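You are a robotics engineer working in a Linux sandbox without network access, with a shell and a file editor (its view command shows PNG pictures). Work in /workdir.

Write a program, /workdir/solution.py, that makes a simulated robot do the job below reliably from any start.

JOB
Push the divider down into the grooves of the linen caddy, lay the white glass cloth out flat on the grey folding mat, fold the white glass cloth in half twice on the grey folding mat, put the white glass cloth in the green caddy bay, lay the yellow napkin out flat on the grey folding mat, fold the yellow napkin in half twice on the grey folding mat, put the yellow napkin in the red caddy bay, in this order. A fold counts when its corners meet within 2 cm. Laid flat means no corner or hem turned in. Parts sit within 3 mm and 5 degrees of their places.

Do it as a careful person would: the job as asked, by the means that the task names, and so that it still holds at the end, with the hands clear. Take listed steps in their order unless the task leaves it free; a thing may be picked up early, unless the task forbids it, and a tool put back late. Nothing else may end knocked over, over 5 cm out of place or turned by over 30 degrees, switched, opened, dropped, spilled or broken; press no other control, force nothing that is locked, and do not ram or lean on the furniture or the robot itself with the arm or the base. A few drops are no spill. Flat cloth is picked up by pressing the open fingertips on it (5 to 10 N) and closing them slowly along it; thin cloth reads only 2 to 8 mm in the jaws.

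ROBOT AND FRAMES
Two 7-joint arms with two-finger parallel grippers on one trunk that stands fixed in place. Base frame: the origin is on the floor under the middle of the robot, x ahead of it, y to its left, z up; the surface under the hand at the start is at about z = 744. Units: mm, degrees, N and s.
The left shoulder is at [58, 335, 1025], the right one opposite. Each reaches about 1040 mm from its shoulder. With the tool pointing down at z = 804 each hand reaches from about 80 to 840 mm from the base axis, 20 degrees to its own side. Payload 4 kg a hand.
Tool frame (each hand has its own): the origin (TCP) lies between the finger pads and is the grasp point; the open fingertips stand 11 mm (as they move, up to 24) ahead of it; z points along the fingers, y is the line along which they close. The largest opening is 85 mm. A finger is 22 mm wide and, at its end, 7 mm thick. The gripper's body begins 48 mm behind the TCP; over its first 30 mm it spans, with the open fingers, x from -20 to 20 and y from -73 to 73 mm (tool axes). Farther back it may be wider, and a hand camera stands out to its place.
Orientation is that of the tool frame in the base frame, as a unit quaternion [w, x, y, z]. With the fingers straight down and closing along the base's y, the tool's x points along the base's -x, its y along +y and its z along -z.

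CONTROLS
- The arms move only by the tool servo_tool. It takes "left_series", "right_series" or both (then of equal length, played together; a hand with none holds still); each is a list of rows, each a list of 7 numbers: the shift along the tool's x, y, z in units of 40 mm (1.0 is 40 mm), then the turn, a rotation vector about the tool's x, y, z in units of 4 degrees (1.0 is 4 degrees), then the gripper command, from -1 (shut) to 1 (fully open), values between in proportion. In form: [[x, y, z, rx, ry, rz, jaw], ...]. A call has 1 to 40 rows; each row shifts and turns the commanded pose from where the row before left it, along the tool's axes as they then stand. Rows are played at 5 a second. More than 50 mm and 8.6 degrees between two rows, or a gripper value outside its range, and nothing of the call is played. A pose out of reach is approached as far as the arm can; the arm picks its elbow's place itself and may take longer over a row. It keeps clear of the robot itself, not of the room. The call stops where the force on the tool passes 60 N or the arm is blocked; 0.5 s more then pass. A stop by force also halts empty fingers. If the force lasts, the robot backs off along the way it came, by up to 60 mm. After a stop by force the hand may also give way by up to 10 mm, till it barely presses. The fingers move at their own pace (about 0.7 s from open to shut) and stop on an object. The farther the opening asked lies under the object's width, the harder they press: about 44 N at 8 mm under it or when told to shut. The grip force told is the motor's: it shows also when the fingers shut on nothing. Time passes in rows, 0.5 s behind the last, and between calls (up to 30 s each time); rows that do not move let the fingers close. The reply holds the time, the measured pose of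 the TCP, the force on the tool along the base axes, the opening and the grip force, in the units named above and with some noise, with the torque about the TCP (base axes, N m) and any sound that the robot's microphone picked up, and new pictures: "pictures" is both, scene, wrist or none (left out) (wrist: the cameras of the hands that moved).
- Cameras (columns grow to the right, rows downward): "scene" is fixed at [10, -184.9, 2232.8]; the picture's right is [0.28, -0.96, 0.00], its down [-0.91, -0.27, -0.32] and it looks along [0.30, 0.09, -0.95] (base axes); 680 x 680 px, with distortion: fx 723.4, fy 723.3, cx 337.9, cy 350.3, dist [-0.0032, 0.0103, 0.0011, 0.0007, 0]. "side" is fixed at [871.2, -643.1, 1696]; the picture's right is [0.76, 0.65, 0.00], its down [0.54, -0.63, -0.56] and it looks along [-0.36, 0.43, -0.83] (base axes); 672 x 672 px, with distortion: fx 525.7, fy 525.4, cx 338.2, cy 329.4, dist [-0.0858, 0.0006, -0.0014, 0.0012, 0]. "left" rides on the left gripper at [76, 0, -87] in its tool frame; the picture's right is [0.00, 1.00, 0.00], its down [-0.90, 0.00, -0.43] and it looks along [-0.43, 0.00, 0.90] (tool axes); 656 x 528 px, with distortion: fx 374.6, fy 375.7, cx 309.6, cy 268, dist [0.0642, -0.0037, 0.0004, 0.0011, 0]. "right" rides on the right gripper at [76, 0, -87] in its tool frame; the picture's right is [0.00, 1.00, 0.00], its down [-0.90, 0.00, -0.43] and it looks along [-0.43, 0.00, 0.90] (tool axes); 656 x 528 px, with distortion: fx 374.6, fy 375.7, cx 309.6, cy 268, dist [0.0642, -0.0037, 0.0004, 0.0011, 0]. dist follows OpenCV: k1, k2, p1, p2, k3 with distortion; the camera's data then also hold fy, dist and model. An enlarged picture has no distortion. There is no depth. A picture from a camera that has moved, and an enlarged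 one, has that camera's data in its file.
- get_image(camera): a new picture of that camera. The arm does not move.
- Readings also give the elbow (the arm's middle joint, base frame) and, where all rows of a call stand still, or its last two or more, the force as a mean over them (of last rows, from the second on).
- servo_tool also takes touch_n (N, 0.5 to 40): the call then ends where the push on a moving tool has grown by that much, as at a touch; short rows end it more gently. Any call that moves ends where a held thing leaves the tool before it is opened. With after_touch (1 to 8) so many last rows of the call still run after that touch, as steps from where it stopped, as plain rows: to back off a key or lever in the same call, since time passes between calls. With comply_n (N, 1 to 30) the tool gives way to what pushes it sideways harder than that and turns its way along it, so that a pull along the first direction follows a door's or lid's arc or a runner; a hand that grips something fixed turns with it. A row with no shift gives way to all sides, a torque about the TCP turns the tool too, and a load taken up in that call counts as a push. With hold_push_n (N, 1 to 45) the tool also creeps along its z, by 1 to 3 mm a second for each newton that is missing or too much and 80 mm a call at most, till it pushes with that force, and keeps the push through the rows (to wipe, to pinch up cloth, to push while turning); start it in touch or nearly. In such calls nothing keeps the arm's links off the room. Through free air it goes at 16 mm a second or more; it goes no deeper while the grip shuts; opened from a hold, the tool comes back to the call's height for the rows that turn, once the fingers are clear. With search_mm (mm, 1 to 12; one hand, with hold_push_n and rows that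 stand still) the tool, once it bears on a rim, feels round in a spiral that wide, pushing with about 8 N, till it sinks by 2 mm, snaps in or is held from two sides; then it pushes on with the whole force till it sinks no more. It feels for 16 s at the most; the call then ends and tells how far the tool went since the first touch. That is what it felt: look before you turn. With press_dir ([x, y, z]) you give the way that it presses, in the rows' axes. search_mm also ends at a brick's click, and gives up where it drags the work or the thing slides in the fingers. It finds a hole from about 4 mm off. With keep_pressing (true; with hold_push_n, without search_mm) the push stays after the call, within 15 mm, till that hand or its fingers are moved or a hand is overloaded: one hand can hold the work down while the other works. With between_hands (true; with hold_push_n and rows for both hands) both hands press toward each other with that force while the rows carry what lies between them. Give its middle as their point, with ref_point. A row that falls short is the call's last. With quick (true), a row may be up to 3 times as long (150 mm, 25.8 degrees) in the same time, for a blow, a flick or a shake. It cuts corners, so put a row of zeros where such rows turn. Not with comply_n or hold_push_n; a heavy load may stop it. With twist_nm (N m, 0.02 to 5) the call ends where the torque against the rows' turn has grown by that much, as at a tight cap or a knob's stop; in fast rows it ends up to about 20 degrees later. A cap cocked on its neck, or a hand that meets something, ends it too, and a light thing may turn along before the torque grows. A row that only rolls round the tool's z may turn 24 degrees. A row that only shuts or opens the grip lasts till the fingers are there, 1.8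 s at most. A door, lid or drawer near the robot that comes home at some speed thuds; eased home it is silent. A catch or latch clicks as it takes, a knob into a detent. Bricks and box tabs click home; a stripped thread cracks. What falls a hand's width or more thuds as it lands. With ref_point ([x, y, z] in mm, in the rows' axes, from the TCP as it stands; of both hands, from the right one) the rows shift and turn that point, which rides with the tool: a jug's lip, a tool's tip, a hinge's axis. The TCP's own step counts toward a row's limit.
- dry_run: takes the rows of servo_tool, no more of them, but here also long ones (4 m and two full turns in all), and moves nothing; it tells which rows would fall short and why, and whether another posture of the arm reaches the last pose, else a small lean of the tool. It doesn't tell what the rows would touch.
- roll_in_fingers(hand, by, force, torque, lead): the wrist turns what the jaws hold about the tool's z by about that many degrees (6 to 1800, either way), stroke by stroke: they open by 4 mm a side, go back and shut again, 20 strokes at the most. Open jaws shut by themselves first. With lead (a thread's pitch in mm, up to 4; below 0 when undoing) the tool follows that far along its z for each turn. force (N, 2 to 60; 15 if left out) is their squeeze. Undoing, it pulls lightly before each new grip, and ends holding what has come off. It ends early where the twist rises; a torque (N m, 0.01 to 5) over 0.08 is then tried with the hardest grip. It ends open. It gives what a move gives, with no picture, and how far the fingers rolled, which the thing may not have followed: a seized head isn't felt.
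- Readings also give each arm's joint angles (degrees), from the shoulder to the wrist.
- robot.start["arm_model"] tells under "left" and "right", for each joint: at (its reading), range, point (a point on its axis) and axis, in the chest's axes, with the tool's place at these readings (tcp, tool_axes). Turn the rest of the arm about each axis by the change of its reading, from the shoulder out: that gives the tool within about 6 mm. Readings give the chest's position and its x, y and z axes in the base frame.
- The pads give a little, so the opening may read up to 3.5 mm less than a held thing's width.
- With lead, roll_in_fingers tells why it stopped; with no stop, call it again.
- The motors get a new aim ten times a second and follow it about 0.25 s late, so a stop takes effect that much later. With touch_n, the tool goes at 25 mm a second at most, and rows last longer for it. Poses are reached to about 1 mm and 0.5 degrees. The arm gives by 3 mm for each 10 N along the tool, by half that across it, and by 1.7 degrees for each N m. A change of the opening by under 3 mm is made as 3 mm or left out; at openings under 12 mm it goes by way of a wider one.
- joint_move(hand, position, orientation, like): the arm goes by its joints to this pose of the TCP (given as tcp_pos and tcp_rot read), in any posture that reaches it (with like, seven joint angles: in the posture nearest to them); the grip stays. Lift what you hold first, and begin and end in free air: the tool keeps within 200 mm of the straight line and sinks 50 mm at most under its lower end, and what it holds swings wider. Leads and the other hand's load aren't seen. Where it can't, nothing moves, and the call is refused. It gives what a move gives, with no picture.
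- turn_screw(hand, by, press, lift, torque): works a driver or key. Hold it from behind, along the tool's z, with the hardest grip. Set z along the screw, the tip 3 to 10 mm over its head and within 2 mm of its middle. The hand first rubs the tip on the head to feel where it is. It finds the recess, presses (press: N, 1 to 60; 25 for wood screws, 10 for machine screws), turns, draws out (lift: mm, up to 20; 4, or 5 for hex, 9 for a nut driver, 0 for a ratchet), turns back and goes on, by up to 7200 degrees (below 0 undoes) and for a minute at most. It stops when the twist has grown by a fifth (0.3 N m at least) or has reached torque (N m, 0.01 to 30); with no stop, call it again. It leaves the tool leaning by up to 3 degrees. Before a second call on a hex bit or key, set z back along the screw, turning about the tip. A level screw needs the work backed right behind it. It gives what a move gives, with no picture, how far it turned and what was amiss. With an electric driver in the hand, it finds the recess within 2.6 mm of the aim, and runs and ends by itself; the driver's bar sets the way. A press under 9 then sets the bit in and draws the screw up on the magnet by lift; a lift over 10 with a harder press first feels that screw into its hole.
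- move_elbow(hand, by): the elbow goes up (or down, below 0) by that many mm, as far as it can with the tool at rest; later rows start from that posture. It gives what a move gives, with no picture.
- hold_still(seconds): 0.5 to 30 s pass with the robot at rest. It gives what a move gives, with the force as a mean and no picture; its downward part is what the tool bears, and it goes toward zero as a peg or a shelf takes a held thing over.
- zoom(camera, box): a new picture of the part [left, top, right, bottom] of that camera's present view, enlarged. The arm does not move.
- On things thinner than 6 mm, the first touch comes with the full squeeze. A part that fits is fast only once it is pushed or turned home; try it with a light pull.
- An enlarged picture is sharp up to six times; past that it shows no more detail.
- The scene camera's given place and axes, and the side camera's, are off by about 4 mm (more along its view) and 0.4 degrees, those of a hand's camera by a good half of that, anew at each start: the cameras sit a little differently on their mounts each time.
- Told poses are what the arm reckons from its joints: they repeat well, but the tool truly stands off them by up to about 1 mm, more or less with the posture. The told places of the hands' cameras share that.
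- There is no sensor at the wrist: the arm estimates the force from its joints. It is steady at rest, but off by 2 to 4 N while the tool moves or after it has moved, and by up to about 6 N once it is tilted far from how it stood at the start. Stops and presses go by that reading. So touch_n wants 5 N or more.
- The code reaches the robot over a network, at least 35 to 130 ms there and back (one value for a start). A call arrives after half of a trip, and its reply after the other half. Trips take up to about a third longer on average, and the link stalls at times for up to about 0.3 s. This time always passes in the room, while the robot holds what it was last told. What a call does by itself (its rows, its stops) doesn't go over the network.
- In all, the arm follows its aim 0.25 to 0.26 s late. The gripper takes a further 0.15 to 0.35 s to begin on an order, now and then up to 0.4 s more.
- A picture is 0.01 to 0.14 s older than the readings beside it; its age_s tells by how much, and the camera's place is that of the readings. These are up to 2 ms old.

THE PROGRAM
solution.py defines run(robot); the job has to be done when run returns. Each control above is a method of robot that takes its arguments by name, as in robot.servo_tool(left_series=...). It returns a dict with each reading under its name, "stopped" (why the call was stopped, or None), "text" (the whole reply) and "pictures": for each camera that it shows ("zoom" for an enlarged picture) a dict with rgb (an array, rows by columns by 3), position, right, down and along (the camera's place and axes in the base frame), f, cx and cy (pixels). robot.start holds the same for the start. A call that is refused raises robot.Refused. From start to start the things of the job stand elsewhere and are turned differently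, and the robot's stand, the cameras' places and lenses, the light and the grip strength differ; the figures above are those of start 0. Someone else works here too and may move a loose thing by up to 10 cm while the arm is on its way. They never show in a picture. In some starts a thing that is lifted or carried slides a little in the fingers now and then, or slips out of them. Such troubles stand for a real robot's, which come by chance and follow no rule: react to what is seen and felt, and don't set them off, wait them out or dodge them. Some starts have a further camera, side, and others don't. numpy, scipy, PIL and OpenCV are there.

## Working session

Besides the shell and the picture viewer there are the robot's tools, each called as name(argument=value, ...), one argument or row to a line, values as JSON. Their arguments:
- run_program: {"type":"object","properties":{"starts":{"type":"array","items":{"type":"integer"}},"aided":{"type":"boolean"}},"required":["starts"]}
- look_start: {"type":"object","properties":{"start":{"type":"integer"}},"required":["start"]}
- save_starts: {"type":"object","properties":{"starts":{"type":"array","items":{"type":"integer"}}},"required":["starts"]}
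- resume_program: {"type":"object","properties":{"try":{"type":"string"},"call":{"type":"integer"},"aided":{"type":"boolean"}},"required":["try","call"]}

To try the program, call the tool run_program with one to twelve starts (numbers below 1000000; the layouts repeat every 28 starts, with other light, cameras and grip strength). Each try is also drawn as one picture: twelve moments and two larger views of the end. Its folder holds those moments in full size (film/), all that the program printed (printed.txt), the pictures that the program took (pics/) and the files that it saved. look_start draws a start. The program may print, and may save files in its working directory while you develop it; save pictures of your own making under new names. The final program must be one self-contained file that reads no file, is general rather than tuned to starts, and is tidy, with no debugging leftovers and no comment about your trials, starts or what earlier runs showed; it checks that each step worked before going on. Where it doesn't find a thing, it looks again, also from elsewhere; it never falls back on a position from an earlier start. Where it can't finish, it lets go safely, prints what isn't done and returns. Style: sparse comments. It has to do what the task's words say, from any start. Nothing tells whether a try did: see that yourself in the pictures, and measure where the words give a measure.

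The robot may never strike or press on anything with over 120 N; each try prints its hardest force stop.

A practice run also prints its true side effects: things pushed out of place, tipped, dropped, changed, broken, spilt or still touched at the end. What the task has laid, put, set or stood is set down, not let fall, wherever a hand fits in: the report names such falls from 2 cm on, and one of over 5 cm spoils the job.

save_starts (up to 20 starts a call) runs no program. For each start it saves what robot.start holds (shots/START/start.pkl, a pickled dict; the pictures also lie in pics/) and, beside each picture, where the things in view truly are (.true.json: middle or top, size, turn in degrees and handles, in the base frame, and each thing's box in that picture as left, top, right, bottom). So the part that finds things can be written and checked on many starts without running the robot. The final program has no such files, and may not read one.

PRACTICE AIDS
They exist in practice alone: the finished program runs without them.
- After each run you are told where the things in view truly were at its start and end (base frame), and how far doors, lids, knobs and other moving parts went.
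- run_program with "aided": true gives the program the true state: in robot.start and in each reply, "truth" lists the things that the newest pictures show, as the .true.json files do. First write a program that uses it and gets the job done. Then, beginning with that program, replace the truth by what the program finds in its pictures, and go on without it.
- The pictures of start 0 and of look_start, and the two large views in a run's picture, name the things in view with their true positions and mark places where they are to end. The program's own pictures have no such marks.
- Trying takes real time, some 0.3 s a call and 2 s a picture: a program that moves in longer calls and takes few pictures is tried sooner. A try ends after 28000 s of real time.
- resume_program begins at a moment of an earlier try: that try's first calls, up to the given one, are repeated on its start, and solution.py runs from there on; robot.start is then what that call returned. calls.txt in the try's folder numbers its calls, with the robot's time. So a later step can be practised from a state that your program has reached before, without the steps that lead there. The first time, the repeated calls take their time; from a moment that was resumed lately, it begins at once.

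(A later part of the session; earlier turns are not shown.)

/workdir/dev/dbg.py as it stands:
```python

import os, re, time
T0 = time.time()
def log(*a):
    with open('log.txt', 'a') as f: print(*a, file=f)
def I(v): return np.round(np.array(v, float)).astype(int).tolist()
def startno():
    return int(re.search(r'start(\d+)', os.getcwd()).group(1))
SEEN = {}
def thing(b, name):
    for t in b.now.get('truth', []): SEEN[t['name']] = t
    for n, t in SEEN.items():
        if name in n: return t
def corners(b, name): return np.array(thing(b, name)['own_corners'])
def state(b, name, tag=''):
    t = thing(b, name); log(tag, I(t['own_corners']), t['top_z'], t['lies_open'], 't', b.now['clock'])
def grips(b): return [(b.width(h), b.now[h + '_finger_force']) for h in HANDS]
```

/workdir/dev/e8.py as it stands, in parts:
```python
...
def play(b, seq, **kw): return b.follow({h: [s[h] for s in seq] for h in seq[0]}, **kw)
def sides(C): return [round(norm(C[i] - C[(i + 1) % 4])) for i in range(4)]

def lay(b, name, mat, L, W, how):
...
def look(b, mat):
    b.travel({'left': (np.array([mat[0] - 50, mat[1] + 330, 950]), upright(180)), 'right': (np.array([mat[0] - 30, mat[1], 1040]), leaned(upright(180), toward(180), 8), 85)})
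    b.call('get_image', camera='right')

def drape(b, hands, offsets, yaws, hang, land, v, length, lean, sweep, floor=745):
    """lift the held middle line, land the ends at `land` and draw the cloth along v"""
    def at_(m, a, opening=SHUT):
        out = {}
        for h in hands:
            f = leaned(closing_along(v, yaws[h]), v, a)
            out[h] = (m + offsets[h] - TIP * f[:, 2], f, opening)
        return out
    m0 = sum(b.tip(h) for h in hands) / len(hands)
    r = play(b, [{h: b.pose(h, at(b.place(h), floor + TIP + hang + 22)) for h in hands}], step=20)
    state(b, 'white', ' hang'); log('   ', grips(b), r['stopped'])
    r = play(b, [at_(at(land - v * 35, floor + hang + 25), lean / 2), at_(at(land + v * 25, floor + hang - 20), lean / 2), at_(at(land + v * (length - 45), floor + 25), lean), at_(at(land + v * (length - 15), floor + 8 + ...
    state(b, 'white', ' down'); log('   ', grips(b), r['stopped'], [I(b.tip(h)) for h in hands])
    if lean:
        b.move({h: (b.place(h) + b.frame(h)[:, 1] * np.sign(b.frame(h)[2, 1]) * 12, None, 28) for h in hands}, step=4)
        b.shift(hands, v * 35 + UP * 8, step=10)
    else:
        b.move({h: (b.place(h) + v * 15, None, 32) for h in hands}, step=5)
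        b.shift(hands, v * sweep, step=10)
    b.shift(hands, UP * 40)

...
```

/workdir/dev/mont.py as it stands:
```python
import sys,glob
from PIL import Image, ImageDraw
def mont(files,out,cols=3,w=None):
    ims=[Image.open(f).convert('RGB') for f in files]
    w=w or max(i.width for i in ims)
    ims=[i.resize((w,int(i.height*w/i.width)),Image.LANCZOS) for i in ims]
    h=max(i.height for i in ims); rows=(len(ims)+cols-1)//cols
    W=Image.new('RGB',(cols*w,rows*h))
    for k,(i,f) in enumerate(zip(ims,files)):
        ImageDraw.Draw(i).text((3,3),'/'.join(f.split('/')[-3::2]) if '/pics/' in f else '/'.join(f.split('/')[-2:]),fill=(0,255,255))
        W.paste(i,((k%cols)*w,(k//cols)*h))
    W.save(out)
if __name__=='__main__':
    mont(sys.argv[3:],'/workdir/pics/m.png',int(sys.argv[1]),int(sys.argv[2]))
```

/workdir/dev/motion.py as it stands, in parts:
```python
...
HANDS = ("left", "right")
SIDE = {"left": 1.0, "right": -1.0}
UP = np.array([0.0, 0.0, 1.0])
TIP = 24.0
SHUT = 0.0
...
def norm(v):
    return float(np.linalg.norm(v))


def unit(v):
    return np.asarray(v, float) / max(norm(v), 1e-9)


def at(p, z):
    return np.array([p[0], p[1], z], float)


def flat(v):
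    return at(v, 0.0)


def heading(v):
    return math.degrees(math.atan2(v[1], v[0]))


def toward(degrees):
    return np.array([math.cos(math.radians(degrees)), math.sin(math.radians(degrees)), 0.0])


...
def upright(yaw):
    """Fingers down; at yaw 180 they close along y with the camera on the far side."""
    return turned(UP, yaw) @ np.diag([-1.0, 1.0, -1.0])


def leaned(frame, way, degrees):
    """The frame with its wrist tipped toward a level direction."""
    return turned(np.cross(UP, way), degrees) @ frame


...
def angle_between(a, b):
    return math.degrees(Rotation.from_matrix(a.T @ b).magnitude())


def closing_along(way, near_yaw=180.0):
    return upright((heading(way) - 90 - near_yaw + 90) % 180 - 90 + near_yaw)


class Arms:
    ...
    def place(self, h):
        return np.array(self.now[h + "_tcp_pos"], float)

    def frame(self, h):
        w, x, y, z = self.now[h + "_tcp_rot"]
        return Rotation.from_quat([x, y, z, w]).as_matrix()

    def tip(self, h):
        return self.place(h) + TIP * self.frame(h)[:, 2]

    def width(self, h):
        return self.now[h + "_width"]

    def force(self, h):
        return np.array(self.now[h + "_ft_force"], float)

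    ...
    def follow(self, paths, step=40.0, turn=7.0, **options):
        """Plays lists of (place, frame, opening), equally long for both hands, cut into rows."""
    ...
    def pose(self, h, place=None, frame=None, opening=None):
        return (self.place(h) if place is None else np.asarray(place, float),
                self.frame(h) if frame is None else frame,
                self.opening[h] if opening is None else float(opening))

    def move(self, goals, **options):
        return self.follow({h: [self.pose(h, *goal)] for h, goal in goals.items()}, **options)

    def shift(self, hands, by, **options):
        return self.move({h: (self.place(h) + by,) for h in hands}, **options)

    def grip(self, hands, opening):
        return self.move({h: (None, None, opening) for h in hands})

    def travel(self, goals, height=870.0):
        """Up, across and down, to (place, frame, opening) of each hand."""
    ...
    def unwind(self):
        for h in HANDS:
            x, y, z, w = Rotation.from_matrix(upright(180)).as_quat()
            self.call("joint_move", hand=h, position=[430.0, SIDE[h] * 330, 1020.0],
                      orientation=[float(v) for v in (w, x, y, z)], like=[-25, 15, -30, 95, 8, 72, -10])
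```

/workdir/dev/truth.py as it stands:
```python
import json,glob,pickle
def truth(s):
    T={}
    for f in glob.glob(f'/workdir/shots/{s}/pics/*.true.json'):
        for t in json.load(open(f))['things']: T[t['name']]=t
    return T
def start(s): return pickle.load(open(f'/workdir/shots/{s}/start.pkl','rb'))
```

View /workdir/pics/m.png

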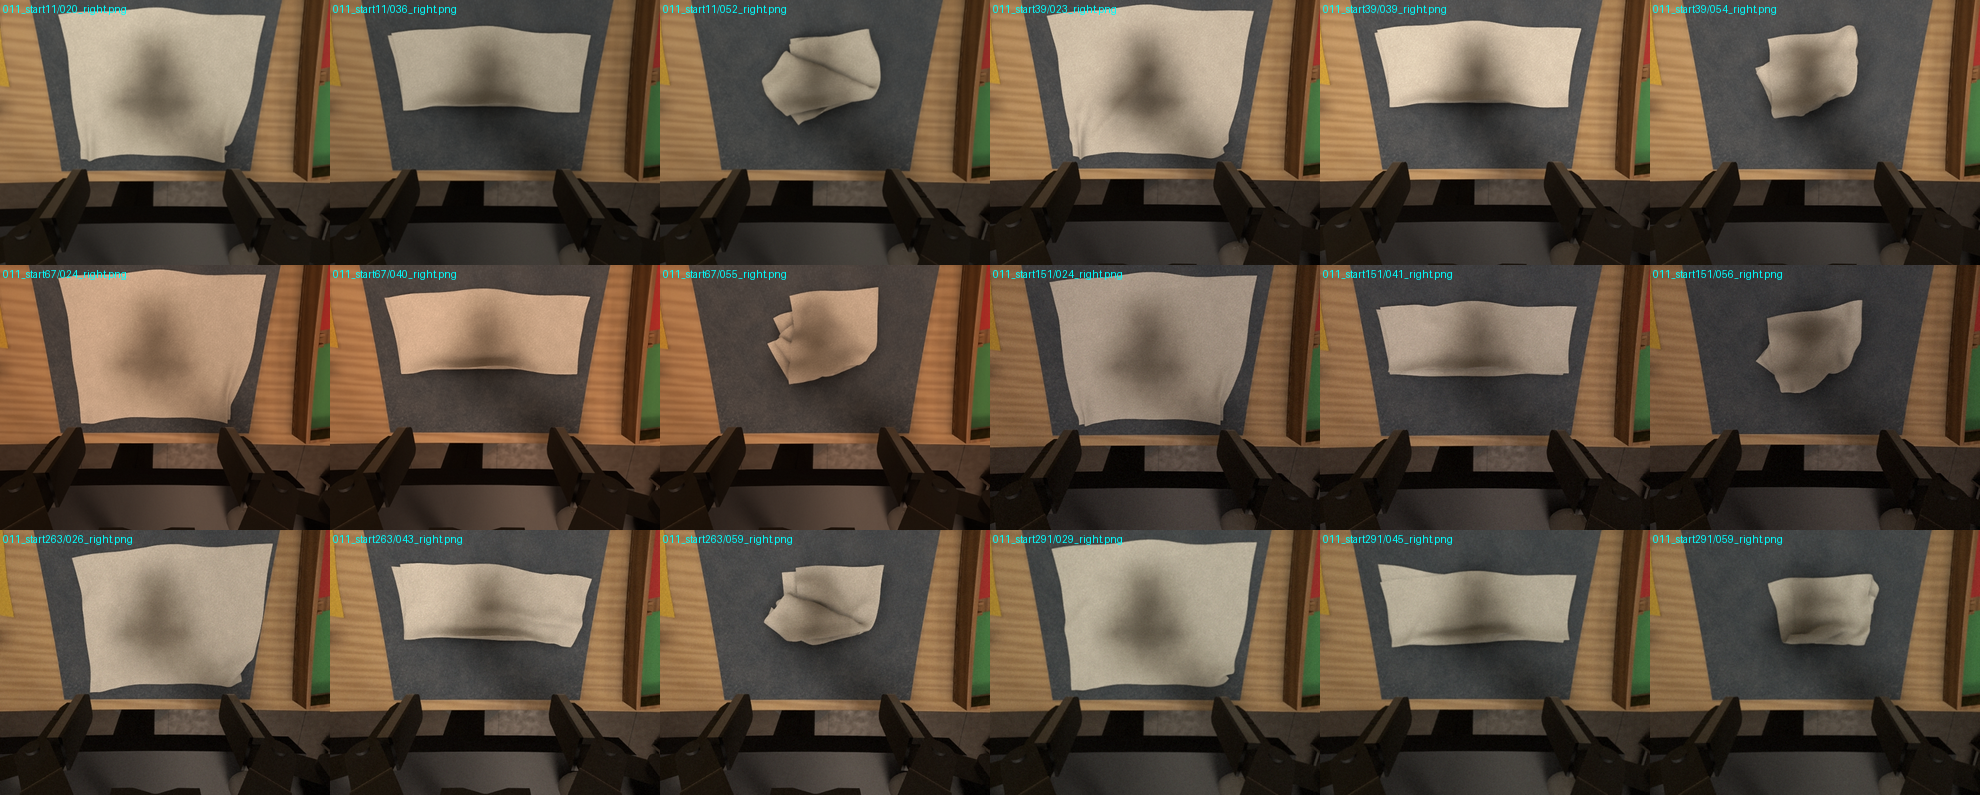

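```bash
cd /workdir
for s in 39 67 291; do grep -A1 -E "hang|down" runs/011_start$s/log.txt | grep -v "^--"; done; python dev/mont.py 3 620 runs/011_start39/film/{06,08,09}*.png; python - <<'EOF'
import sys; sys.path.insert(0,'/workdir/dev')
from truth import *
import numpy as np
m=start(0)['arm_model']['left']
for k in m: print(k, np.round(np.array(m[k],float),2).tolist())
EOF
```

```text
 hang [[473, 81, 764], [473, -267, 764], [502, -281, 762], [474, 76, 761]] 897.0 0.14 t 67.3
    [(2.7, 3.3), (2.7, 4.4)] None
 down [[586, 88, 745], [584, -267, 745], [589, -279, 750], [590, 81, 748]] 772.0 0.52 t 73.4
    [(2.7, 3.1), (2.7, 4.3)] None [[471, 60, 757], [470, -249, 758]]
 hang [[529, 5, 747], [545, -174, 745], [558, -130, 756], [572, -70, 755]] 930.0 0.19 t 92.9
    [(28.1, 0.1), (2.7, 7.5)] None
 down [[530, 2, 753], [534, -78, 745], [569, -41, 745], [577, -24, 747]] 784.0 0.25 t 99.1
    [(28.1, 0.1), (2.7, 7.9)] None [[520, -179, 758]]
 hang [[472, 79, 753], [455, -266, 755], [483, -289, 753], [474, 70, 754]] 890.0 0.13 t 68.8
    [(2.8, 8.0), (1.9, 31.7)] None
 down [[589, 86, 745], [586, -272, 745], [590, -283, 749], [589, 78, 747]] 770.0 0.51 t 74.6
    [(2.8, 7.9), (1.9, 31.9)] None [[471, 59, 753], [470, -249, 754]]
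 hang [[530, -22, 745], [526, -179, 745], [568, -107, 747], [559, -50, 760]] 932.0 0.17 t 92.7
    [(31.6, 0.0), (10.5, 29.9)] None
 down [[515, -1, 745], [519, -72, 745], [550, -12, 745], [579, -33, 745]] 788.0 0.25 t 99.0
    [(31.6, 0.1), (10.5, 29.4)] None [[517, -183, 752]]
 hang [[469, 71, 746], [479, -276, 773], [498, -286, 764], [496, 55, 763]] 885.0 0.14 t 74.2
    [(2.7, 6.5), (3.6, 5.2)] None
 down [[591, 81, 745], [565, -273, 745], [574, -283, 749], [574, 75, 747]] 771.0 0.46 t 80.2
    [(2.7, 6.8), (3.6, 4.3)] None [[471, 64, 752], [470, -254, 753]]
 hang [[573, -70, 745], [512, -145, 745], [524, -148, 765], [556, -75, 761]] 921.0 0.14 t 98.8
    [(31.9, 0.0), (3.6, 24.6)] None
 down [[549, -26, 745], [496, -45, 745], [527, -72, 745], [573, -49, 754]] 793.0 0.23 t 105.0
    [(31.9, 0.1), (3.6, 24.9)] None [[501, -177, 756]]
at [-22.01, 21.64, -46.94, 81.12, 15.63, 84.11, 155.42]
range [[-175.0, 175.0], [-126.0, 126.0], [-175.0, 175.0], [2.0, 145.0], [-175.0, 175.0], [-117.0, 117.0], [-175.0, 175.0]]
point [[60.0, 330.0, -128.4], [58.0, 335.0, 0.0], [127.5, 370.0, 195.6], [197.0, 393.4, 392.8], [383.2, 301.6, 372.6], [479.0, 257.7, 361.5], [478.4, 257.5, 194.0]]
axis [[0.0, 0.0, -1.0], [-0.37, 0.93, 0.0], [0.34, 0.14, 0.93], [0.37, 0.89, -0.27], [0.9, -0.41, -0.11], [0.42, 0.91, -0.0], [-0.0, -0.0, -1.0]]
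slides [0.0, 0.0, 0.0, 0.0, 0.0, 0.0, 0.0]
tcp [478.0, 257.5, 52.0]
tool_axes [[-1.0, -0.0, 0.0], [-0.0, 1.0, -0.0], [-0.0, -0.0, -1.0]]
```

View /workdir/pics/m.png

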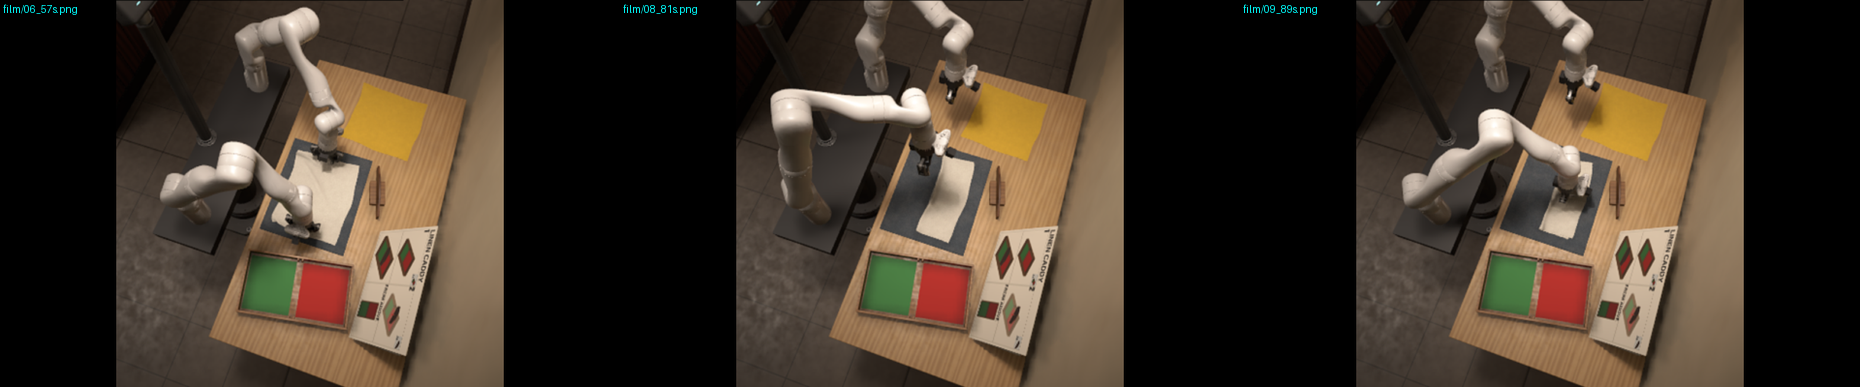

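```bash
cd /workdir && cat > dev/e9.py <<'EOF'

def pair(m, phi, sep, lean):
    u = toward(phi); out = {}
    for h in HANDS:
        o = SIDE[h] * u
        f = leaned(upright((heading(o) + 180) % 360), o, lean)
        out[h] = (m + o * sep / 2 - TIP * f[:, 2], f, 50)
    return out

def run(robot):
    b = Arms(robot); k = startno() // 28 % 12
    b.unwind()
    for phi in ([90, 135, 160, 178] if k == 0 else [45, 20, 2]):
        for lean in (8, 18):
            line = []
            for m in ([450, 0], [450, -190], [590, -190], [590, 0]):
                m = at(m, 860)
                b.move(pair(m, phi, 190, lean), step=48, turn=8.4)
                g = pair(m, phi, 100, lean)
                r = b.move(g)
                line.append(([round(norm(b.place(h) - g[h][0])) for h in HANDS], [round(angle_between(b.frame(h), g[h][1])) for h in HANDS], [round(b.now[h + '_joint angles'][6]) for h in HANDS], (r['stopped'] or '')[:40]))
            log(phi, lean, *line)
EOF
cat dev/motion.py dev/dbg.py dev/e9.py > solution.py
```

```text
(no output)
```

run_program(
  starts=[11,39],
  aided=true,
)

```text
start 11: the program ran to its end; ended at 128 s after 66 calls; force stops 0; side effects: none; picture: runs/012_start11/film.png
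truly, at the start (base frame, mm): linen caddy middle [528.0, -486.0, 761.0], turned -80.0 degrees; divider middle [715.0, -19.0, 781.0], turned -75.0 degrees; white glass cloth middle [453.0, 321.0, 741.0], its own corners [[297.0, 499.0, 741.0], [320.0, 139.0, 741.0], [600.0, 148.0, 741.0], [576.0, 509.0, 741.0]], 100% lying open; grey folding mat top [485.0, -95.0, 744.0], turned -90.0 degrees; green caddy bay top [429.0, -503.0, 747.0], turned -80.0 degrees; yellow napkin middle [661.0, 326.0, 740.0], its own corners [[515.0, 493.0, 741.0], [495.0, 192.0, 741.0], [798.0, 166.0, 741.0], [817.0, 468.0, 742.0]], 100% lying open; red caddy bay top [626.0, -469.0, 747.0], turned -80.0 degrees; slotted rest middle [715.0, -19.0, 752.0], turned -75.0 degrees
truly, at the end (base frame, mm): linen caddy middle [528.0, -486.0, 761.0], turned -80.0 degrees; divider middle [715.0, -19.0, 781.0], turned -75.0 degrees; white glass cloth middle [453.0, 321.0, 741.0], its own corners [[297.0, 499.0, 741.0], [320.0, 139.0, 741.0], [600.0, 148.0, 741.0], [576.0, 509.0, 741.0]], 100% lying open; grey folding mat top [485.0, -95.0, 744.0], turned -90.0 degrees; green caddy bay top [429.0, -503.0, 747.0], turned -80.0 degrees; yellow napkin middle [661.0, 326.0, 740.0], its own corners [[515.0, 493.0, 741.0], [495.0, 192.0, 741.0], [798.0, 166.0, 741.0], [817.0, 468.0, 742.0]], 100% lying open; red caddy bay top [626.0, -469.0, 747.0], turned -80.0 degrees; slotted rest middle [715.0, -19.0, 752.0], turned -75.0 degrees; leaflet middle [864.0, -378.0, 873.0], turned -91.0 degrees

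start 39: the program ran to its end; ended at 105 s after 50 calls; force stops 0; side effects: none; picture: runs/012_start39/film.png
truly, at the start (base frame, mm): linen caddy middle [528.0, -486.0, 761.0], turned -80.0 degrees; divider middle [715.0, -19.0, 781.0], turned -75.0 degrees; white glass cloth middle [453.0, 321.0, 741.0], its own corners [[297.0, 499.0, 741.0], [320.0, 139.0, 741.0], [600.0, 148.0, 741.0], [576.0, 509.0, 741.0]], 100% lying open; grey folding mat top [485.0, -95.0, 744.0], turned -90.0 degrees; green caddy bay top [429.0, -503.0, 747.0], turned -80.0 degrees; yellow napkin middle [661.0, 326.0, 740.0], its own corners [[515.0, 493.0, 741.0], [495.0, 192.0, 741.0], [798.0, 166.0, 741.0], [817.0, 468.0, 742.0]], 100% lying open; red caddy bay top [626.0, -469.0, 747.0], turned -80.0 degrees; slotted rest middle [715.0, -19.0, 752.0], turned -75.0 degrees
truly, at the end (base frame, mm): linen caddy middle [528.0, -486.0, 761.0], turned -80.0 degrees; divider middle [715.0, -19.0, 781.0], turned -75.0 degrees; white glass cloth middle [453.0, 321.0, 741.0], its own corners [[297.0, 499.0, 741.0], [320.0, 139.0, 741.0], [600.0, 148.0, 741.0], [576.0, 509.0, 741.0]], 100% lying open; grey folding mat top [485.0, -95.0, 744.0], turned -90.0 degrees; green caddy bay top [429.0, -503.0, 747.0], turned -80.0 degrees; yellow napkin middle [661.0, 326.0, 740.0], its own corners [[515.0, 493.0, 741.0], [495.0, 192.0, 741.0], [798.0, 166.0, 741.0], [817.0, 468.0, 742.0]], 100% lying open; red caddy bay top [626.0, -469.0, 747.0], turned -80.0 degrees; slotted rest middle [715.0, -19.0, 752.0], turned -75.0 degrees; leaflet middle [864.0, -378.0, 873.0], turned -91.0 degrees
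```

```bash
cd /workdir && cat $(ls -d runs/*_start11 | tail -1)/log.txt $(ls -d runs/*_start39 | tail -1)/log.txt
```

```text
90 8 ([1, 1], [0, 0], [-121, -122], '') ([0, 1], [0, 0], [-139, -96], '') ([2, 1], [0, 0], [-130, -96], '') ([1, 1], [0, 0], [-116, -114], '')
90 18 ([1, 1], [0, 0], [-110, -108], '') ([1, 1], [0, 0], [-131, -81], '') ([2, 1], [0, 0], [-125, -86], '') ([2, 1], [0, 0], [-107, -105], '')
135 8 ([1, 1], [0, 0], [-165, -82], '') ([1, 1], [0, 0], [-168, -62], '') ([1, 1], [0, 0], [-164, -59], '') ([2, 2], [0, 0], [-141, -75], '')
135 18 ([1, 1], [0, 0], [-139, -74], '') ([1, 1], [0, 0], [-163, -56], '') ([1, 1], [0, 0], [-157, -55], '') ([1, 1], [0, 0], [-132, -70], '')
160 8 ([1, 1], [1, 0], [-165, -62], '') ([1, 0], [0, 0], [-175, -44], '') ([32, 22], [0, 0], [-176, -38], '') ([0, 2], [0, 0], [-144, -51], '')
160 18 ([1, 1], [0, 0], [-135, -55], '') ([1, 0], [0, 0], [-170, -38], '') ([32, 22], [0, 0], [-169, -20], '') ([27, 45], [0, 0], [-142, -43], '')
178 8 ([1, 1], [0, 0], [-161, -32], '') ([109, 54], [0, 0], [-176, -18], '') ([190, 71], [1, 0], [-175, -15], '') ([13, 1], [0, 0], [-166, -33], '')
178 18 ([1, 1], [0, 1], [-161, -43], '') ([113, 54], [0, 0], [-176, -31], '') ([191, 71], [0, 0], [-175, -26], '') ([37, 77], [0, 0], [-163, -25], '')
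45 8 ([1, 0], [0, 0], [-81, -170], '') ([2, 1], [0, 0], [-94, -136], '') ([31, 32], [0, 0], [-84, -131], '') ([1, 1], [1, 0], [-72, -154], '')
45 18 ([1, 1], [0, 0], [-71, -158], '') ([1, 2], [0, 1], [-87, -115], '') ([38, 32], [1, 0], [-82, -117], '') ([1, 1], [0, 0], [-68, -145], '')
20 8 ([1, 1], [0, 0], [-58, -168], '') ([1, 1], [0, 0], [-69, -140], '') ([87, 62], [0, 0], [-64, -136], '') ([2, 1], [0, 0], [-55, -162], '')
20 18 ([1, 2], [0, 0], [-65, -160], '') ([1, 1], [0, 0], [-69, -128], '') ([122, 87], [0, 0], [-65, -123], '') ([62, 40], [0, 0], [-52, -149], '')
2 8 ([1, 1], [0, 0], [-52, -164], '') ([1, 0], [0, 0], [-53, -130], '') ([127, 96], [2, 2], [-50, -132], '') ([1, 2], [0, 1], [-34, -168], '')
2 18 ([1, 1], [0, 0], [-46, -162], '') ([76, 34], [0, 0], [-44, -128], '') ([135, 103], [0, 0], [-44, -127], '') ([128, 101], [1, 0], [-41, -147], '')
```

```bash
cd /workdir
python - <<'EOF'
import sys; sys.path.insert(0,'/workdir/dev')
from truth import *
import numpy as np
for n in ('white glass cloth','yellow napkin'):
    out=[]
    for s in range(28):
        C=np.array(truth(s)[n]['own_corners'])[:,:2]
        a=(C[1]-C[0]+C[2]-C[3])/2; b=(C[3]-C[0]+C[2]-C[1])/2
        out.append((s,round(float(np.degrees(np.arcsin(a@b/np.linalg.norm(a)/np.linalg.norm(b)))),1),[int(round(np.linalg.norm(C[i]-C[(i+1)%4]))) for i in range(4)]))
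    print(n,[o[1] for o in out]); print([o[2] for o in out[:10]])
p=start(0)['pictures']['left']; print({k:(v if k!='rgb' else v.shape) for k,v in p.items()})
EOF
cat > dev/view.py <<'EOF'


class View:
    """One picture with its camera model."""

    def __init__(self, picture):
        self.rgb = np.asarray(picture["rgb"])
        self.eye = np.array(picture["position"], float)
        self.axes = np.array([picture["right"], picture["down"], picture["along"]], float)
        self.f = np.array([picture["f"], picture.get("fy", picture["f"])], float)
        self.centre = np.array([picture["cx"], picture["cy"]], float)
        self.dist = np.array(picture.get("dist", [0] * 5), float)

    def pixels(self, points):
        q = (np.asarray(points, float) - self.eye) @ self.axes.T
        depth = np.maximum(q[..., 2], 1e-3)
        x, y = np.clip(q[..., 0] / depth, -1.5, 1.5), np.clip(q[..., 1] / depth, -1.5, 1.5)
        k1, k2, p1, p2, k3 = self.dist
        r = x * x + y * y
        gain = 1 + r * (k1 + r * (k2 + r * k3))
        u = x * gain + 2 * p1 * x * y + p2 * (r + 2 * x * x)
        v = y * gain + 2 * p2 * x * y + p1 * (r + 2 * y * y)
        return np.stack([u, v], -1) * self.f + self.centre

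    def rays(self, pixels):
        matrix = np.array([[self.f[0], 0, self.centre[0]], [0, self.f[1], self.centre[1]], [0, 0, 1]])
        q = cv2.undistortPoints(np.asarray(pixels, float).reshape(-1, 1, 2), matrix, self.dist)[:, 0]
        return np.c_[q, np.ones(len(q))] @ self.axes

    def on_level(self, pixels, z):
        rays = self.rays(pixels)
        return self.eye + rays * ((z - self.eye[2]) / rays[:, 2:])

    def sample(self, image, points, outside=0):
        p = self.pixels(points).astype(np.float32)
        return cv2.remap(image, p[..., 0], p[..., 1], cv2.INTER_LINEAR, borderValue=outside)


def grid(middle, half, z, step=1.0):
    """Points on a level; rows run along x, columns along y."""
    x, y = (middle[i] + np.arange(-half[i], half[i] + step / 2, step) for i in (0, 1))
    return np.stack(np.broadcast_arrays(x[:, None], y[None, :], float(z)), -1)
EOF
```

```text
white glass cloth [1.8, 1.6, 1.9, 1.7, 2.0, 1.8, 1.8, 2.0, -0.1, 1.1, 1.7, 1.8, 1.7, 1.9, 1.7, 2.3, 1.8, 1.6, 3.1, 1.8, 1.8, 0.3, 2.5, 1.7, 0.8, 1.9, 1.9, 1.5]
[[360, 279, 361, 280], [361, 280, 361, 279], [360, 281, 361, 280], [361, 280, 361, 280], [360, 278, 361, 280], [361, 280, 362, 279], [361, 281, 361, 280], [361, 278, 361, 279], [355, 280, 361, 263], [360, 280, 362, 272]]
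yellow napkin [1.2, 1.0, 1.1, 1.3, 1.2, 1.3, 1.0, 1.1, 1.1, 1.1, 1.2, 1.1, 1.2, 1.2, 1.1, 1.2, 1.2, 1.1, 1.2, 1.1, 1.3, 1.1, 1.1, 1.1, 1.1, 1.1, 1.2, 1.2]
[[302, 304, 302, 303], [303, 304, 303, 303], [302, 304, 302, 304], [302, 303, 302, 303], [302, 304, 302, 303], [302, 303, 303, 304], [302, 303, 303, 303], [302, 304, 303, 303], [302, 304, 302, 304], [302, 304, 303, 303]]
{'position': array([ 402.1,  258. , 1164.6]), 'right': array([-2.2e-03,  1.0e+00,  6.0e-04]), 'down': array([0.9039, 0.0016, 0.4277]), 'along': array([ 0.4277,  0.0015, -0.9039]), 'f': 374.6, 'cx': 309.6, 'cy': 268.0, 'fy': 375.7, 'dist': array([ 0.0642, -0.0037,  0.0004,  0.0011,  0.    ]), 'model': 'radial', 'age_s': 0.076, 'rgb': (528, 656, 3)}
```

```bash
cd /workdir && python - <<'EOF'
s=open('dev/e8.py').read()
head=s[:s.index('def drape(')]
new='''
def pair(m, u, sep, splay=0, way=None, lean=0, opening=SHUT):
    out = {}
    for h in HANDS:
        o = SIDE[h] * u
        f = leaned(upright((heading(o) + 180) % 360), o, splay)
        if lean: f = leaned(f, way, lean)
        out[h] = (m + o * sep / 2 - TIP * f[:, 2], f, opening)
    return out

def pinch2(b, m, u, sep, splay, w, F):
    drop = lambda x: 13 * (x / 85) ** 2.5
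    b.travel(pair(m + UP * 25, u, sep + 30, splay, opening=w), 830)
    play(b, [pair(m + UP * 20, u, sep, splay, opening=w), pair(m + UP * (2 - drop(w)), u, sep, splay, opening=w)])
    b.follow({h: [b.pose(h)] * 4 for h in HANDS}, hold_push_n=F)
    ws = np.linspace(w, 13, max(2, round((w - 13) / 7.5)) + 1)[1:]
    b.follow({h: [(b.place(h) + UP * (drop(w) - drop(x)), b.frame(h), x) for x in ws] for h in HANDS}, hold_push_n=F)
    b.grip(HANDS, SHUT)
    log('  pinch', [(b.width(h), b.now[h + '_finger_force'], round(b.tip(h)[2])) for h in HANDS], thing(b, 'white')['top_z'])

def drape(b, m0, u0, sep, splay, hang, land, u, v, length, floor=745):
    r = play(b, [pair(at(m0, floor + hang + 25), u0, sep, splay)], step=20)
    r = play(b, [pair(at(land - v * 35, floor + hang + 30), u, sep, splay)], step=20, turn=4)
    state(b, 'white', ' hang'); log('   ', grips(b), r['stopped'])
    r = play(b, [pair(at(land + v * 25, floor + hang - 20), u, sep, splay), pair(at(land + v * (length - 45), floor + 28), u, sep, splay), pair(at(land + v * (length - 15), floor + 10), u, sep, splay)], step=15)
    state(b, 'white', ' down'); log('   ', grips(b), r['stopped'], [I(b.tip(h)) for h in HANDS])
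    b.move({h: (b.place(h) + v * 15, None, 32) for h in HANDS}, step=5)
    b.shift(HANDS, v * 30, step=10)
    b.shift(HANDS, UP * 50)

def outline(b, mat, z):
    view = View(b.now['pictures']['right']); G = grid(mat, (170, 210), z)
    im = view.sample(view.rgb, G).astype(float)
    g = ndimage.gaussian_filter(np.log(im[..., 0] + 2), 1)
    t = cv2.threshold((g * 40).astype(np.uint8), 0, 255, cv2.THRESH_OTSU)[0] / 40
    lab, n = ndimage.label(ndimage.binary_opening(g > t, iterations=4))
    m = ndimage.binary_fill_holes(lab == 1 + np.argmax(np.bincount(lab.ravel())[1:]))
    return G[m]

def fold1(b, name, mat, L, W, w, phi):
    C = corners(b, name); u = unit(flat(C[3] - C[2]))
    P = dict(left=C[3] + unit(flat(C[0] - C[3])) * L / 2 - u * 19, right=C[2] + unit(flat(C[1] - C[2])) * L / 2 + u * 19)
    m = at((P['left'] + P['right']) / 2, 746); u = unit(flat(P['left'] - P['right'])); sep = norm(flat(P['left'] - P['right']))
    pinch2(b, m, u, sep, 0, w, 8)
    u1 = toward(90 + phi); v = np.cross(UP, u1)
    drape(b, m, u, sep, 0, L / 2 - w / 2, mat - X * 25 - v * 88, u1, v, L / 2 + 10)
    C = corners(b, name)
    log('FOLD1', w, 'gaps', I(C[3] - C[0]), I(C[2] - C[1]), 'sides', sides(C), thing(b, name)['top_z'], thing(b, name)['lies_open'])

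def fold2(b, name, mat, L, W, w, F, splay):
    C = corners(b, name); v = unit(flat(C[1] + C[2] - C[0] - C[3])); u = np.cross(UP, v)
    Q = outline(b, mat, 750); c = C.mean(0)
    t = (Q[abs((Q - c) @ v) < 15] - c) @ u; lo, hi = t.min(), t.max()
    m = at(c + u * (lo + hi) / 2, 750); sep = hi - lo - 32
    log('  strip', round(hi - lo), I(m))
    pinch2(b, m, u, sep, splay, w, F)
    drape(b, m, u, sep, splay, W / 2 - w / 2, at(m, 0) - v * 175, u, v, W / 2 + 10)
    C = corners(b, name)
    log('FOLD2', w, F, splay, 'gaps', I(C - C[1]), round(max(norm(p - q) for p in C for q in C)), thing(b, name)['top_z'], thing(b, name)['lies_open'])
    return v

def carry(b, name, mat, v, lean, height):
    Q = outline(b, mat, 756); u = np.cross(UP, v); c = Q.mean(0)
    front = Q[(Q - c) @ v > 45]; t = (front - c) @ u; c = c + u * (t.min() + t.max()) / 2
    nose = c + v * ((Q[abs((Q - c) @ u) < 11] - c) @ v).max()
    w = 50
    f = leaned(closing_along(v), v, lean); y = f[:, 1] * np.sign(f[:, 1] @ v)
    def hand(tip, opening):
        return (tip - y * opening / 2 - (TIP - 13 * (opening / 85) ** 2.5) * f[:, 2], f, opening)
    low = 745 + 7 * math.sin(math.radians(lean))
    b.travel({'right': hand(at(nose + v * 25, low + 40), w)})
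    r = play(b, [{'right': hand(at(nose + v * 22, low + 1), w)}, {'right': hand(at(nose + v * (8 - lean / 4), low + 1), w)}], step=8, pictures='wrist')
    play(b, [{'right': hand(at(nose + v * (8 - lean / 4 - (50 - x) * (0.5 - lean / 110)), low + 1), x)} for x in (42, 34, 26, 18, 12)])
    b.grip(['right'], SHUT); log('  grip', grips(b)[1], I(b.force('right')))
    bay = thing(b, 'green'); B = np.array(bay['top']); d = toward(thing(b, 'linen')['turn'] if 'turn' in thing(b, 'linen') else -80)
    d = d * np.sign(d @ v)
    def over(p, way, a):
        g = leaned(closing_along(way), way, a); return {'right': (p - TIP * g[:, 2], g, SHUT)}
    t0 = b.tip('right')
    seq = [over(at(t0 + v * 40, 745 + height * 0.7), v, lean), over(at(B - d * 190, 745 + height), d, lean / 2)]
    r = play(b, seq, step=15, pictures='wrist'); state(b, name, ' drag'); log('   ', grips(b)[1], r['stopped'])
    seq = [over(at(B - d * (60 if height > 150 else 40), 745 + height), d, lean / 2), over(at(B + d * 70, 790), d, 15), over(at(B + d * 78, 772), d, 15)]
    r = play(b, seq, step=15); state(b, name, ' in'); log('   ', grips(b)[1], r['stopped'])
    b.move({'right': (b.place('right') - d * 6 + UP * 5, None, 30)}, step=3)
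    b.shift(['right'], UP * 60)
    C = corners(b, name)
    log('CARRY', lean, height, 'gaps', I(C - C[1]), round(max(norm(p - q) for p in C for q in C)), thing(b, name)['top_z'], thing(b, name)['lies_open'])
    b.move({'right': (at(B - X * 30, 930), upright(180), 85)}, pictures='wrist')

def run(robot):
    b = Arms(robot); k = startno() // 28 % 6
    mat = np.array(thing(b, 'mat')['top'])
    b.unwind()
    if not lay(b, 'white', mat, 280, 360, 1): return
    fold1(b, 'white', mat, 280, 360, 46, 12)
    look(b, mat)
    v = fold2(b, 'white', mat, 280, 360, [50, 70][k % 2], 10, [3, 8][k // 3])
    look(b, mat)
    carry(b, 'white', mat, v, [0, 25, 45][k % 3], [75, 110][k // 3])
'''
open('dev/e10.py','w').write(head+new)
EOF
cat dev/motion.py dev/view.py dev/dbg.py dev/e10.py > solution.py; python -c "
import sys; sys.path.insert(0,'dev')
from truth import *
print(truth(11)['linen caddy'])"
```

```text
{'name': 'linen caddy', 'centre': [528.0, -486.0, 761.0], 'size': [236.0, 406.0, 42.0], 'yaw': -80.0, 'tilt': 0, 'foot_top_z': [740.0, 782.0]}
```

```bash
cd /workdir && sed -i "s/toward(thing(b, 'linen')\['turn'\] if 'turn' in thing(b, 'linen') else -80)/toward(thing(b, 'linen')['yaw'])/" dev/e10.py && cat dev/motion.py dev/view.py dev/dbg.py dev/e10.py > solution.py && python -c "import solution"
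```

```text
(no output)
```

run_program(
  starts=[11,39,67,95,123,151],
  aided=true,
)

```text
start 11: the program ran to its end; ended at 128 s after 49 calls; force stops 0; side effects: none; picture: runs/013_start11/film.png
truly, at the start (base frame, mm): linen caddy middle [528.0, -486.0, 761.0], turned -80.0 degrees; divider middle [715.0, -19.0, 781.0], turned -75.0 degrees; white glass cloth middle [453.0, 321.0, 741.0], its own corners [[297.0, 499.0, 741.0], [320.0, 139.0, 741.0], [600.0, 148.0, 741.0], [576.0, 509.0, 741.0]], 100% lying open; grey folding mat top [485.0, -95.0, 744.0], turned -90.0 degrees; green caddy bay top [429.0, -503.0, 747.0], turned -80.0 degrees; yellow napkin middle [661.0, 326.0, 740.0], its own corners [[515.0, 493.0, 741.0], [495.0, 192.0, 741.0], [798.0, 166.0, 741.0], [817.0, 468.0, 742.0]], 100% lying open; red caddy bay top [626.0, -469.0, 747.0], turned -80.0 degrees; slotted rest middle [715.0, -19.0, 752.0], turned -75.0 degrees
truly, at the end (base frame, mm): linen caddy middle [528.0, -486.0, 761.0], turned -80.0 degrees; divider middle [715.0, -19.0, 781.0], turned -75.0 degrees; white glass cloth middle [465.0, -93.0, 746.0], its own corners [[485.0, 103.0, 745.0], [558.0, -248.0, 745.0], [565.0, -257.0, 748.0], [488.0, 95.0, 748.0]], 53% lying open; grey folding mat top [485.0, -95.0, 744.0], turned -90.0 degrees; green caddy bay top [429.0, -503.0, 747.0], turned -80.0 degrees; yellow napkin middle [661.0, 326.0, 740.0], its own corners [[515.0, 493.0, 741.0], [495.0, 191.0, 741.0], [798.0, 166.0, 741.0], [817.0, 468.0, 742.0]], 100% lying open; red caddy bay top [626.0, -469.0, 747.0], turned -80.0 degrees; slotted rest middle [715.0, -19.0, 752.0], turned -75.0 degrees

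start 39: the program ran to its end; ended at 128 s after 49 calls; force stops 0; side effects: none; picture: runs/013_start39/film.png
truly, at the start (base frame, mm): linen caddy middle [528.0, -486.0, 761.0], turned -80.0 degrees; divider middle [715.0, -19.0, 781.0], turned -75.0 degrees; white glass cloth middle [453.0, 321.0, 741.0], its own corners [[297.0, 499.0, 741.0], [320.0, 139.0, 741.0], [600.0, 148.0, 741.0], [576.0, 509.0, 741.0]], 100% lying open; grey folding mat top [485.0, -95.0, 744.0], turned -90.0 degrees; green caddy bay top [429.0, -503.0, 747.0], turned -80.0 degrees; yellow napkin middle [661.0, 326.0, 740.0], its own corners [[515.0, 493.0, 741.0], [495.0, 192.0, 741.0], [798.0, 166.0, 741.0], [817.0, 468.0, 742.0]], 100% lying open; red caddy bay top [626.0, -469.0, 747.0], turned -80.0 degrees; slotted rest middle [715.0, -19.0, 752.0], turned -75.0 degrees
truly, at the end (base frame, mm): linen caddy middle [528.0, -486.0, 761.0], turned -80.0 degrees; divider middle [715.0, -19.0, 781.0], turned -75.0 degrees; white glass cloth middle [466.0, -96.0, 746.0], its own corners [[487.0, 100.0, 745.0], [560.0, -249.0, 745.0], [567.0, -261.0, 747.0], [490.0, 91.0, 748.0]], 53% lying open; grey folding mat top [485.0, -95.0, 744.0], turned -90.0 degrees; green caddy bay top [429.0, -503.0, 747.0], turned -80.0 degrees; yellow napkin middle [660.0, 326.0, 740.0], its own corners [[515.0, 493.0, 741.0], [495.0, 191.0, 741.0], [798.0, 166.0, 741.0], [817.0, 468.0, 742.0]], 100% lying open; red caddy bay top [626.0, -469.0, 747.0], turned -80.0 degrees; slotted rest middle [715.0, -19.0, 752.0], turned -75.0 degrees

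start 67: the program ran to its end; ended at 126 s after 49 calls; force stops 1, the hardest at 77 N; side effects: none; picture: runs/013_start67/film.png
truly, at the start (base frame, mm): linen caddy middle [528.0, -486.0, 761.0], turned -80.0 degrees; divider middle [715.0, -19.0, 781.0], turned -75.0 degrees; white glass cloth middle [453.0, 321.0, 741.0], its own corners [[297.0, 499.0, 741.0], [320.0, 139.0, 741.0], [600.0, 148.0, 741.0], [576.0, 509.0, 741.0]], 100% lying open; grey folding mat top [485.0, -95.0, 744.0], turned -90.0 degrees; green caddy bay top [429.0, -503.0, 747.0], turned -80.0 degrees; yellow napkin middle [661.0, 326.0, 740.0], its own corners [[515.0, 493.0, 741.0], [495.0, 192.0, 741.0], [798.0, 166.0, 741.0], [817.0, 468.0, 742.0]], 100% lying open; red caddy bay top [626.0, -469.0, 747.0], turned -80.0 degrees; slotted rest middle [715.0, -19.0, 752.0], turned -75.0 degrees
truly, at the end (base frame, mm): linen caddy middle [528.0, -486.0, 761.0], turned -80.0 degrees; divider middle [715.0, -19.0, 781.0], turned -75.0 degrees; white glass cloth middle [468.0, -95.0, 746.0], its own corners [[487.0, 100.0, 745.0], [561.0, -251.0, 745.0], [568.0, -260.0, 747.0], [491.0, 93.0, 748.0]], 53% lying open; grey folding mat top [485.0, -95.0, 744.0], turned -90.0 degrees; green caddy bay top [429.0, -502.0, 747.0], turned -80.0 degrees; yellow napkin middle [660.0, 326.0, 740.0], its own corners [[515.0, 493.0, 741.0], [495.0, 191.0, 741.0], [798.0, 166.0, 741.0], [817.0, 468.0, 742.0]], 100% lying open; red caddy bay top [627.0, -469.0, 747.0], turned -80.0 degrees; slotted rest middle [715.0, -19.0, 752.0], turned -75.0 degrees

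start 95: the program ran to its end; ended at 130 s after 49 calls; force stops 0; side effects: none; picture: runs/013_start95/film.png
truly, at the start (base frame, mm): linen caddy middle [528.0, -486.0, 761.0], turned -80.0 degrees; divider middle [715.0, -19.0, 781.0], turned -75.0 degrees; white glass cloth middle [453.0, 321.0, 741.0], its own corners [[297.0, 499.0, 741.0], [320.0, 139.0, 741.0], [600.0, 148.0, 741.0], [576.0, 509.0, 741.0]], 100% lying open; grey folding mat top [485.0, -95.0, 744.0], turned -90.0 degrees; green caddy bay top [429.0, -503.0, 747.0], turned -80.0 degrees; yellow napkin middle [661.0, 326.0, 740.0], its own corners [[515.0, 493.0, 741.0], [495.0, 192.0, 741.0], [798.0, 166.0, 741.0], [817.0, 468.0, 742.0]], 100% lying open; red caddy bay top [626.0, -469.0, 747.0], turned -80.0 degrees; slotted rest middle [715.0, -19.0, 752.0], turned -75.0 degrees
truly, at the end (base frame, mm): linen caddy middle [528.0, -486.0, 761.0], turned -80.0 degrees; divider middle [715.0, -19.0, 781.0], turned -75.0 degrees; white glass cloth middle [467.0, -92.0, 746.0], its own corners [[481.0, 102.0, 745.0], [562.0, -248.0, 745.0], [569.0, -257.0, 748.0], [490.0, 95.0, 746.0]], 54% lying open; grey folding mat top [485.0, -95.0, 744.0], turned -90.0 degrees; green caddy bay top [429.0, -503.0, 747.0], turned -80.0 degrees; yellow napkin middle [661.0, 326.0, 740.0], its own corners [[515.0, 493.0, 741.0], [495.0, 191.0, 741.0], [798.0, 166.0, 741.0], [817.0, 468.0, 742.0]], 100% lying open; red caddy bay top [626.0, -469.0, 747.0], turned -80.0 degrees; slotted rest middle [715.0, -19.0, 752.0], turned -75.0 degrees

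start 123: the program ran to its end; ended at 123 s after 49 calls; force stops 0; side effects: none; picture: runs/013_start123/film.png
truly, at the start (base frame, mm): linen caddy middle [528.0, -486.0, 761.0], turned -80.0 degrees; divider middle [715.0, -19.0, 781.0], turned -75.0 degrees; white glass cloth middle [453.0, 321.0, 741.0], its own corners [[297.0, 499.0, 741.0], [320.0, 139.0, 741.0], [600.0, 148.0, 741.0], [576.0, 509.0, 741.0]], 100% lying open; grey folding mat top [485.0, -95.0, 744.0], turned -90.0 degrees; green caddy bay top [429.0, -503.0, 747.0], turned -80.0 degrees; yellow napkin middle [661.0, 326.0, 740.0], its own corners [[515.0, 493.0, 741.0], [495.0, 192.0, 741.0], [798.0, 166.0, 741.0], [817.0, 468.0, 742.0]], 100% lying open; red caddy bay top [626.0, -469.0, 747.0], turned -80.0 degrees; leaflet middle [864.0, -378.0, 873.0], turned -91.0 degrees; slotted rest middle [715.0, -19.0, 752.0], turned -75.0 degrees
truly, at the end (base frame, mm): linen caddy middle [528.0, -486.0, 761.0], turned -80.0 degrees; divider middle [715.0, -19.0, 781.0], turned -75.0 degrees; white glass cloth middle [468.0, -92.0, 746.0], its own corners [[488.0, 103.0, 745.0], [563.0, -248.0, 745.0], [569.0, -258.0, 747.0], [492.0, 95.0, 747.0]], 54% lying open; grey folding mat top [485.0, -95.0, 744.0], turned -90.0 degrees; green caddy bay top [429.0, -503.0, 747.0], turned -80.0 degrees; yellow napkin middle [661.0, 326.0, 740.0], its own corners [[515.0, 493.0, 741.0], [495.0, 191.0, 741.0], [798.0, 166.0, 741.0], [817.0, 468.0, 742.0]], 100% lying open; red caddy bay top [626.0, -469.0, 747.0], turned -80.0 degrees; slotted rest middle [715.0, -19.0, 752.0], turned -75.0 degrees

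start 151: the program ran to its end; ended at 126 s after 49 calls; force stops 1, the hardest at 72 N; side effects: none; picture: runs/013_start151/film.png
truly, at the start (base frame, mm): linen caddy middle [528.0, -486.0, 761.0], turned -80.0 degrees; divider middle [715.0, -19.0, 781.0], turned -75.0 degrees; white glass cloth middle [453.0, 321.0, 741.0], its own corners [[297.0, 499.0, 741.0], [320.0, 139.0, 741.0], [600.0, 148.0, 741.0], [576.0, 509.0, 741.0]], 100% lying open; grey folding mat top [485.0, -95.0, 744.0], turned -90.0 degrees; green caddy bay top [429.0, -503.0, 747.0], turned -80.0 degrees; yellow napkin middle [661.0, 326.0, 740.0], its own corners [[515.0, 493.0, 741.0], [495.0, 192.0, 741.0], [798.0, 166.0, 741.0], [817.0, 468.0, 742.0]], 100% lying open; red caddy bay top [626.0, -469.0, 747.0], turned -80.0 degrees; slotted rest middle [715.0, -19.0, 752.0], turned -75.0 degrees; leaflet middle [864.0, -378.0, 873.0], turned -91.0 degrees
truly, at the end (base frame, mm): linen caddy middle [528.0, -486.0, 761.0], turned -80.0 degrees; divider middle [715.0, -19.0, 781.0], turned -75.0 degrees; white glass cloth middle [469.0, -92.0, 746.0], its own corners [[487.0, 102.0, 745.0], [562.0, -249.0, 745.0], [569.0, -257.0, 748.0], [492.0, 95.0, 748.0]], 54% lying open; grey folding mat top [485.0, -95.0, 744.0], turned -90.0 degrees; green caddy bay top [429.0, -503.0, 747.0], turned -80.0 degrees; yellow napkin middle [661.0, 326.0, 740.0], its own corners [[515.0, 493.0, 741.0], [495.0, 191.0, 741.0], [798.0, 166.0, 741.0], [817.0, 468.0, 742.0]], 100% lying open; red caddy bay top [626.0, -469.0, 747.0], turned -80.0 degrees; slotted rest middle [715.0, -19.0, 752.0], turned -75.0 degrees
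```

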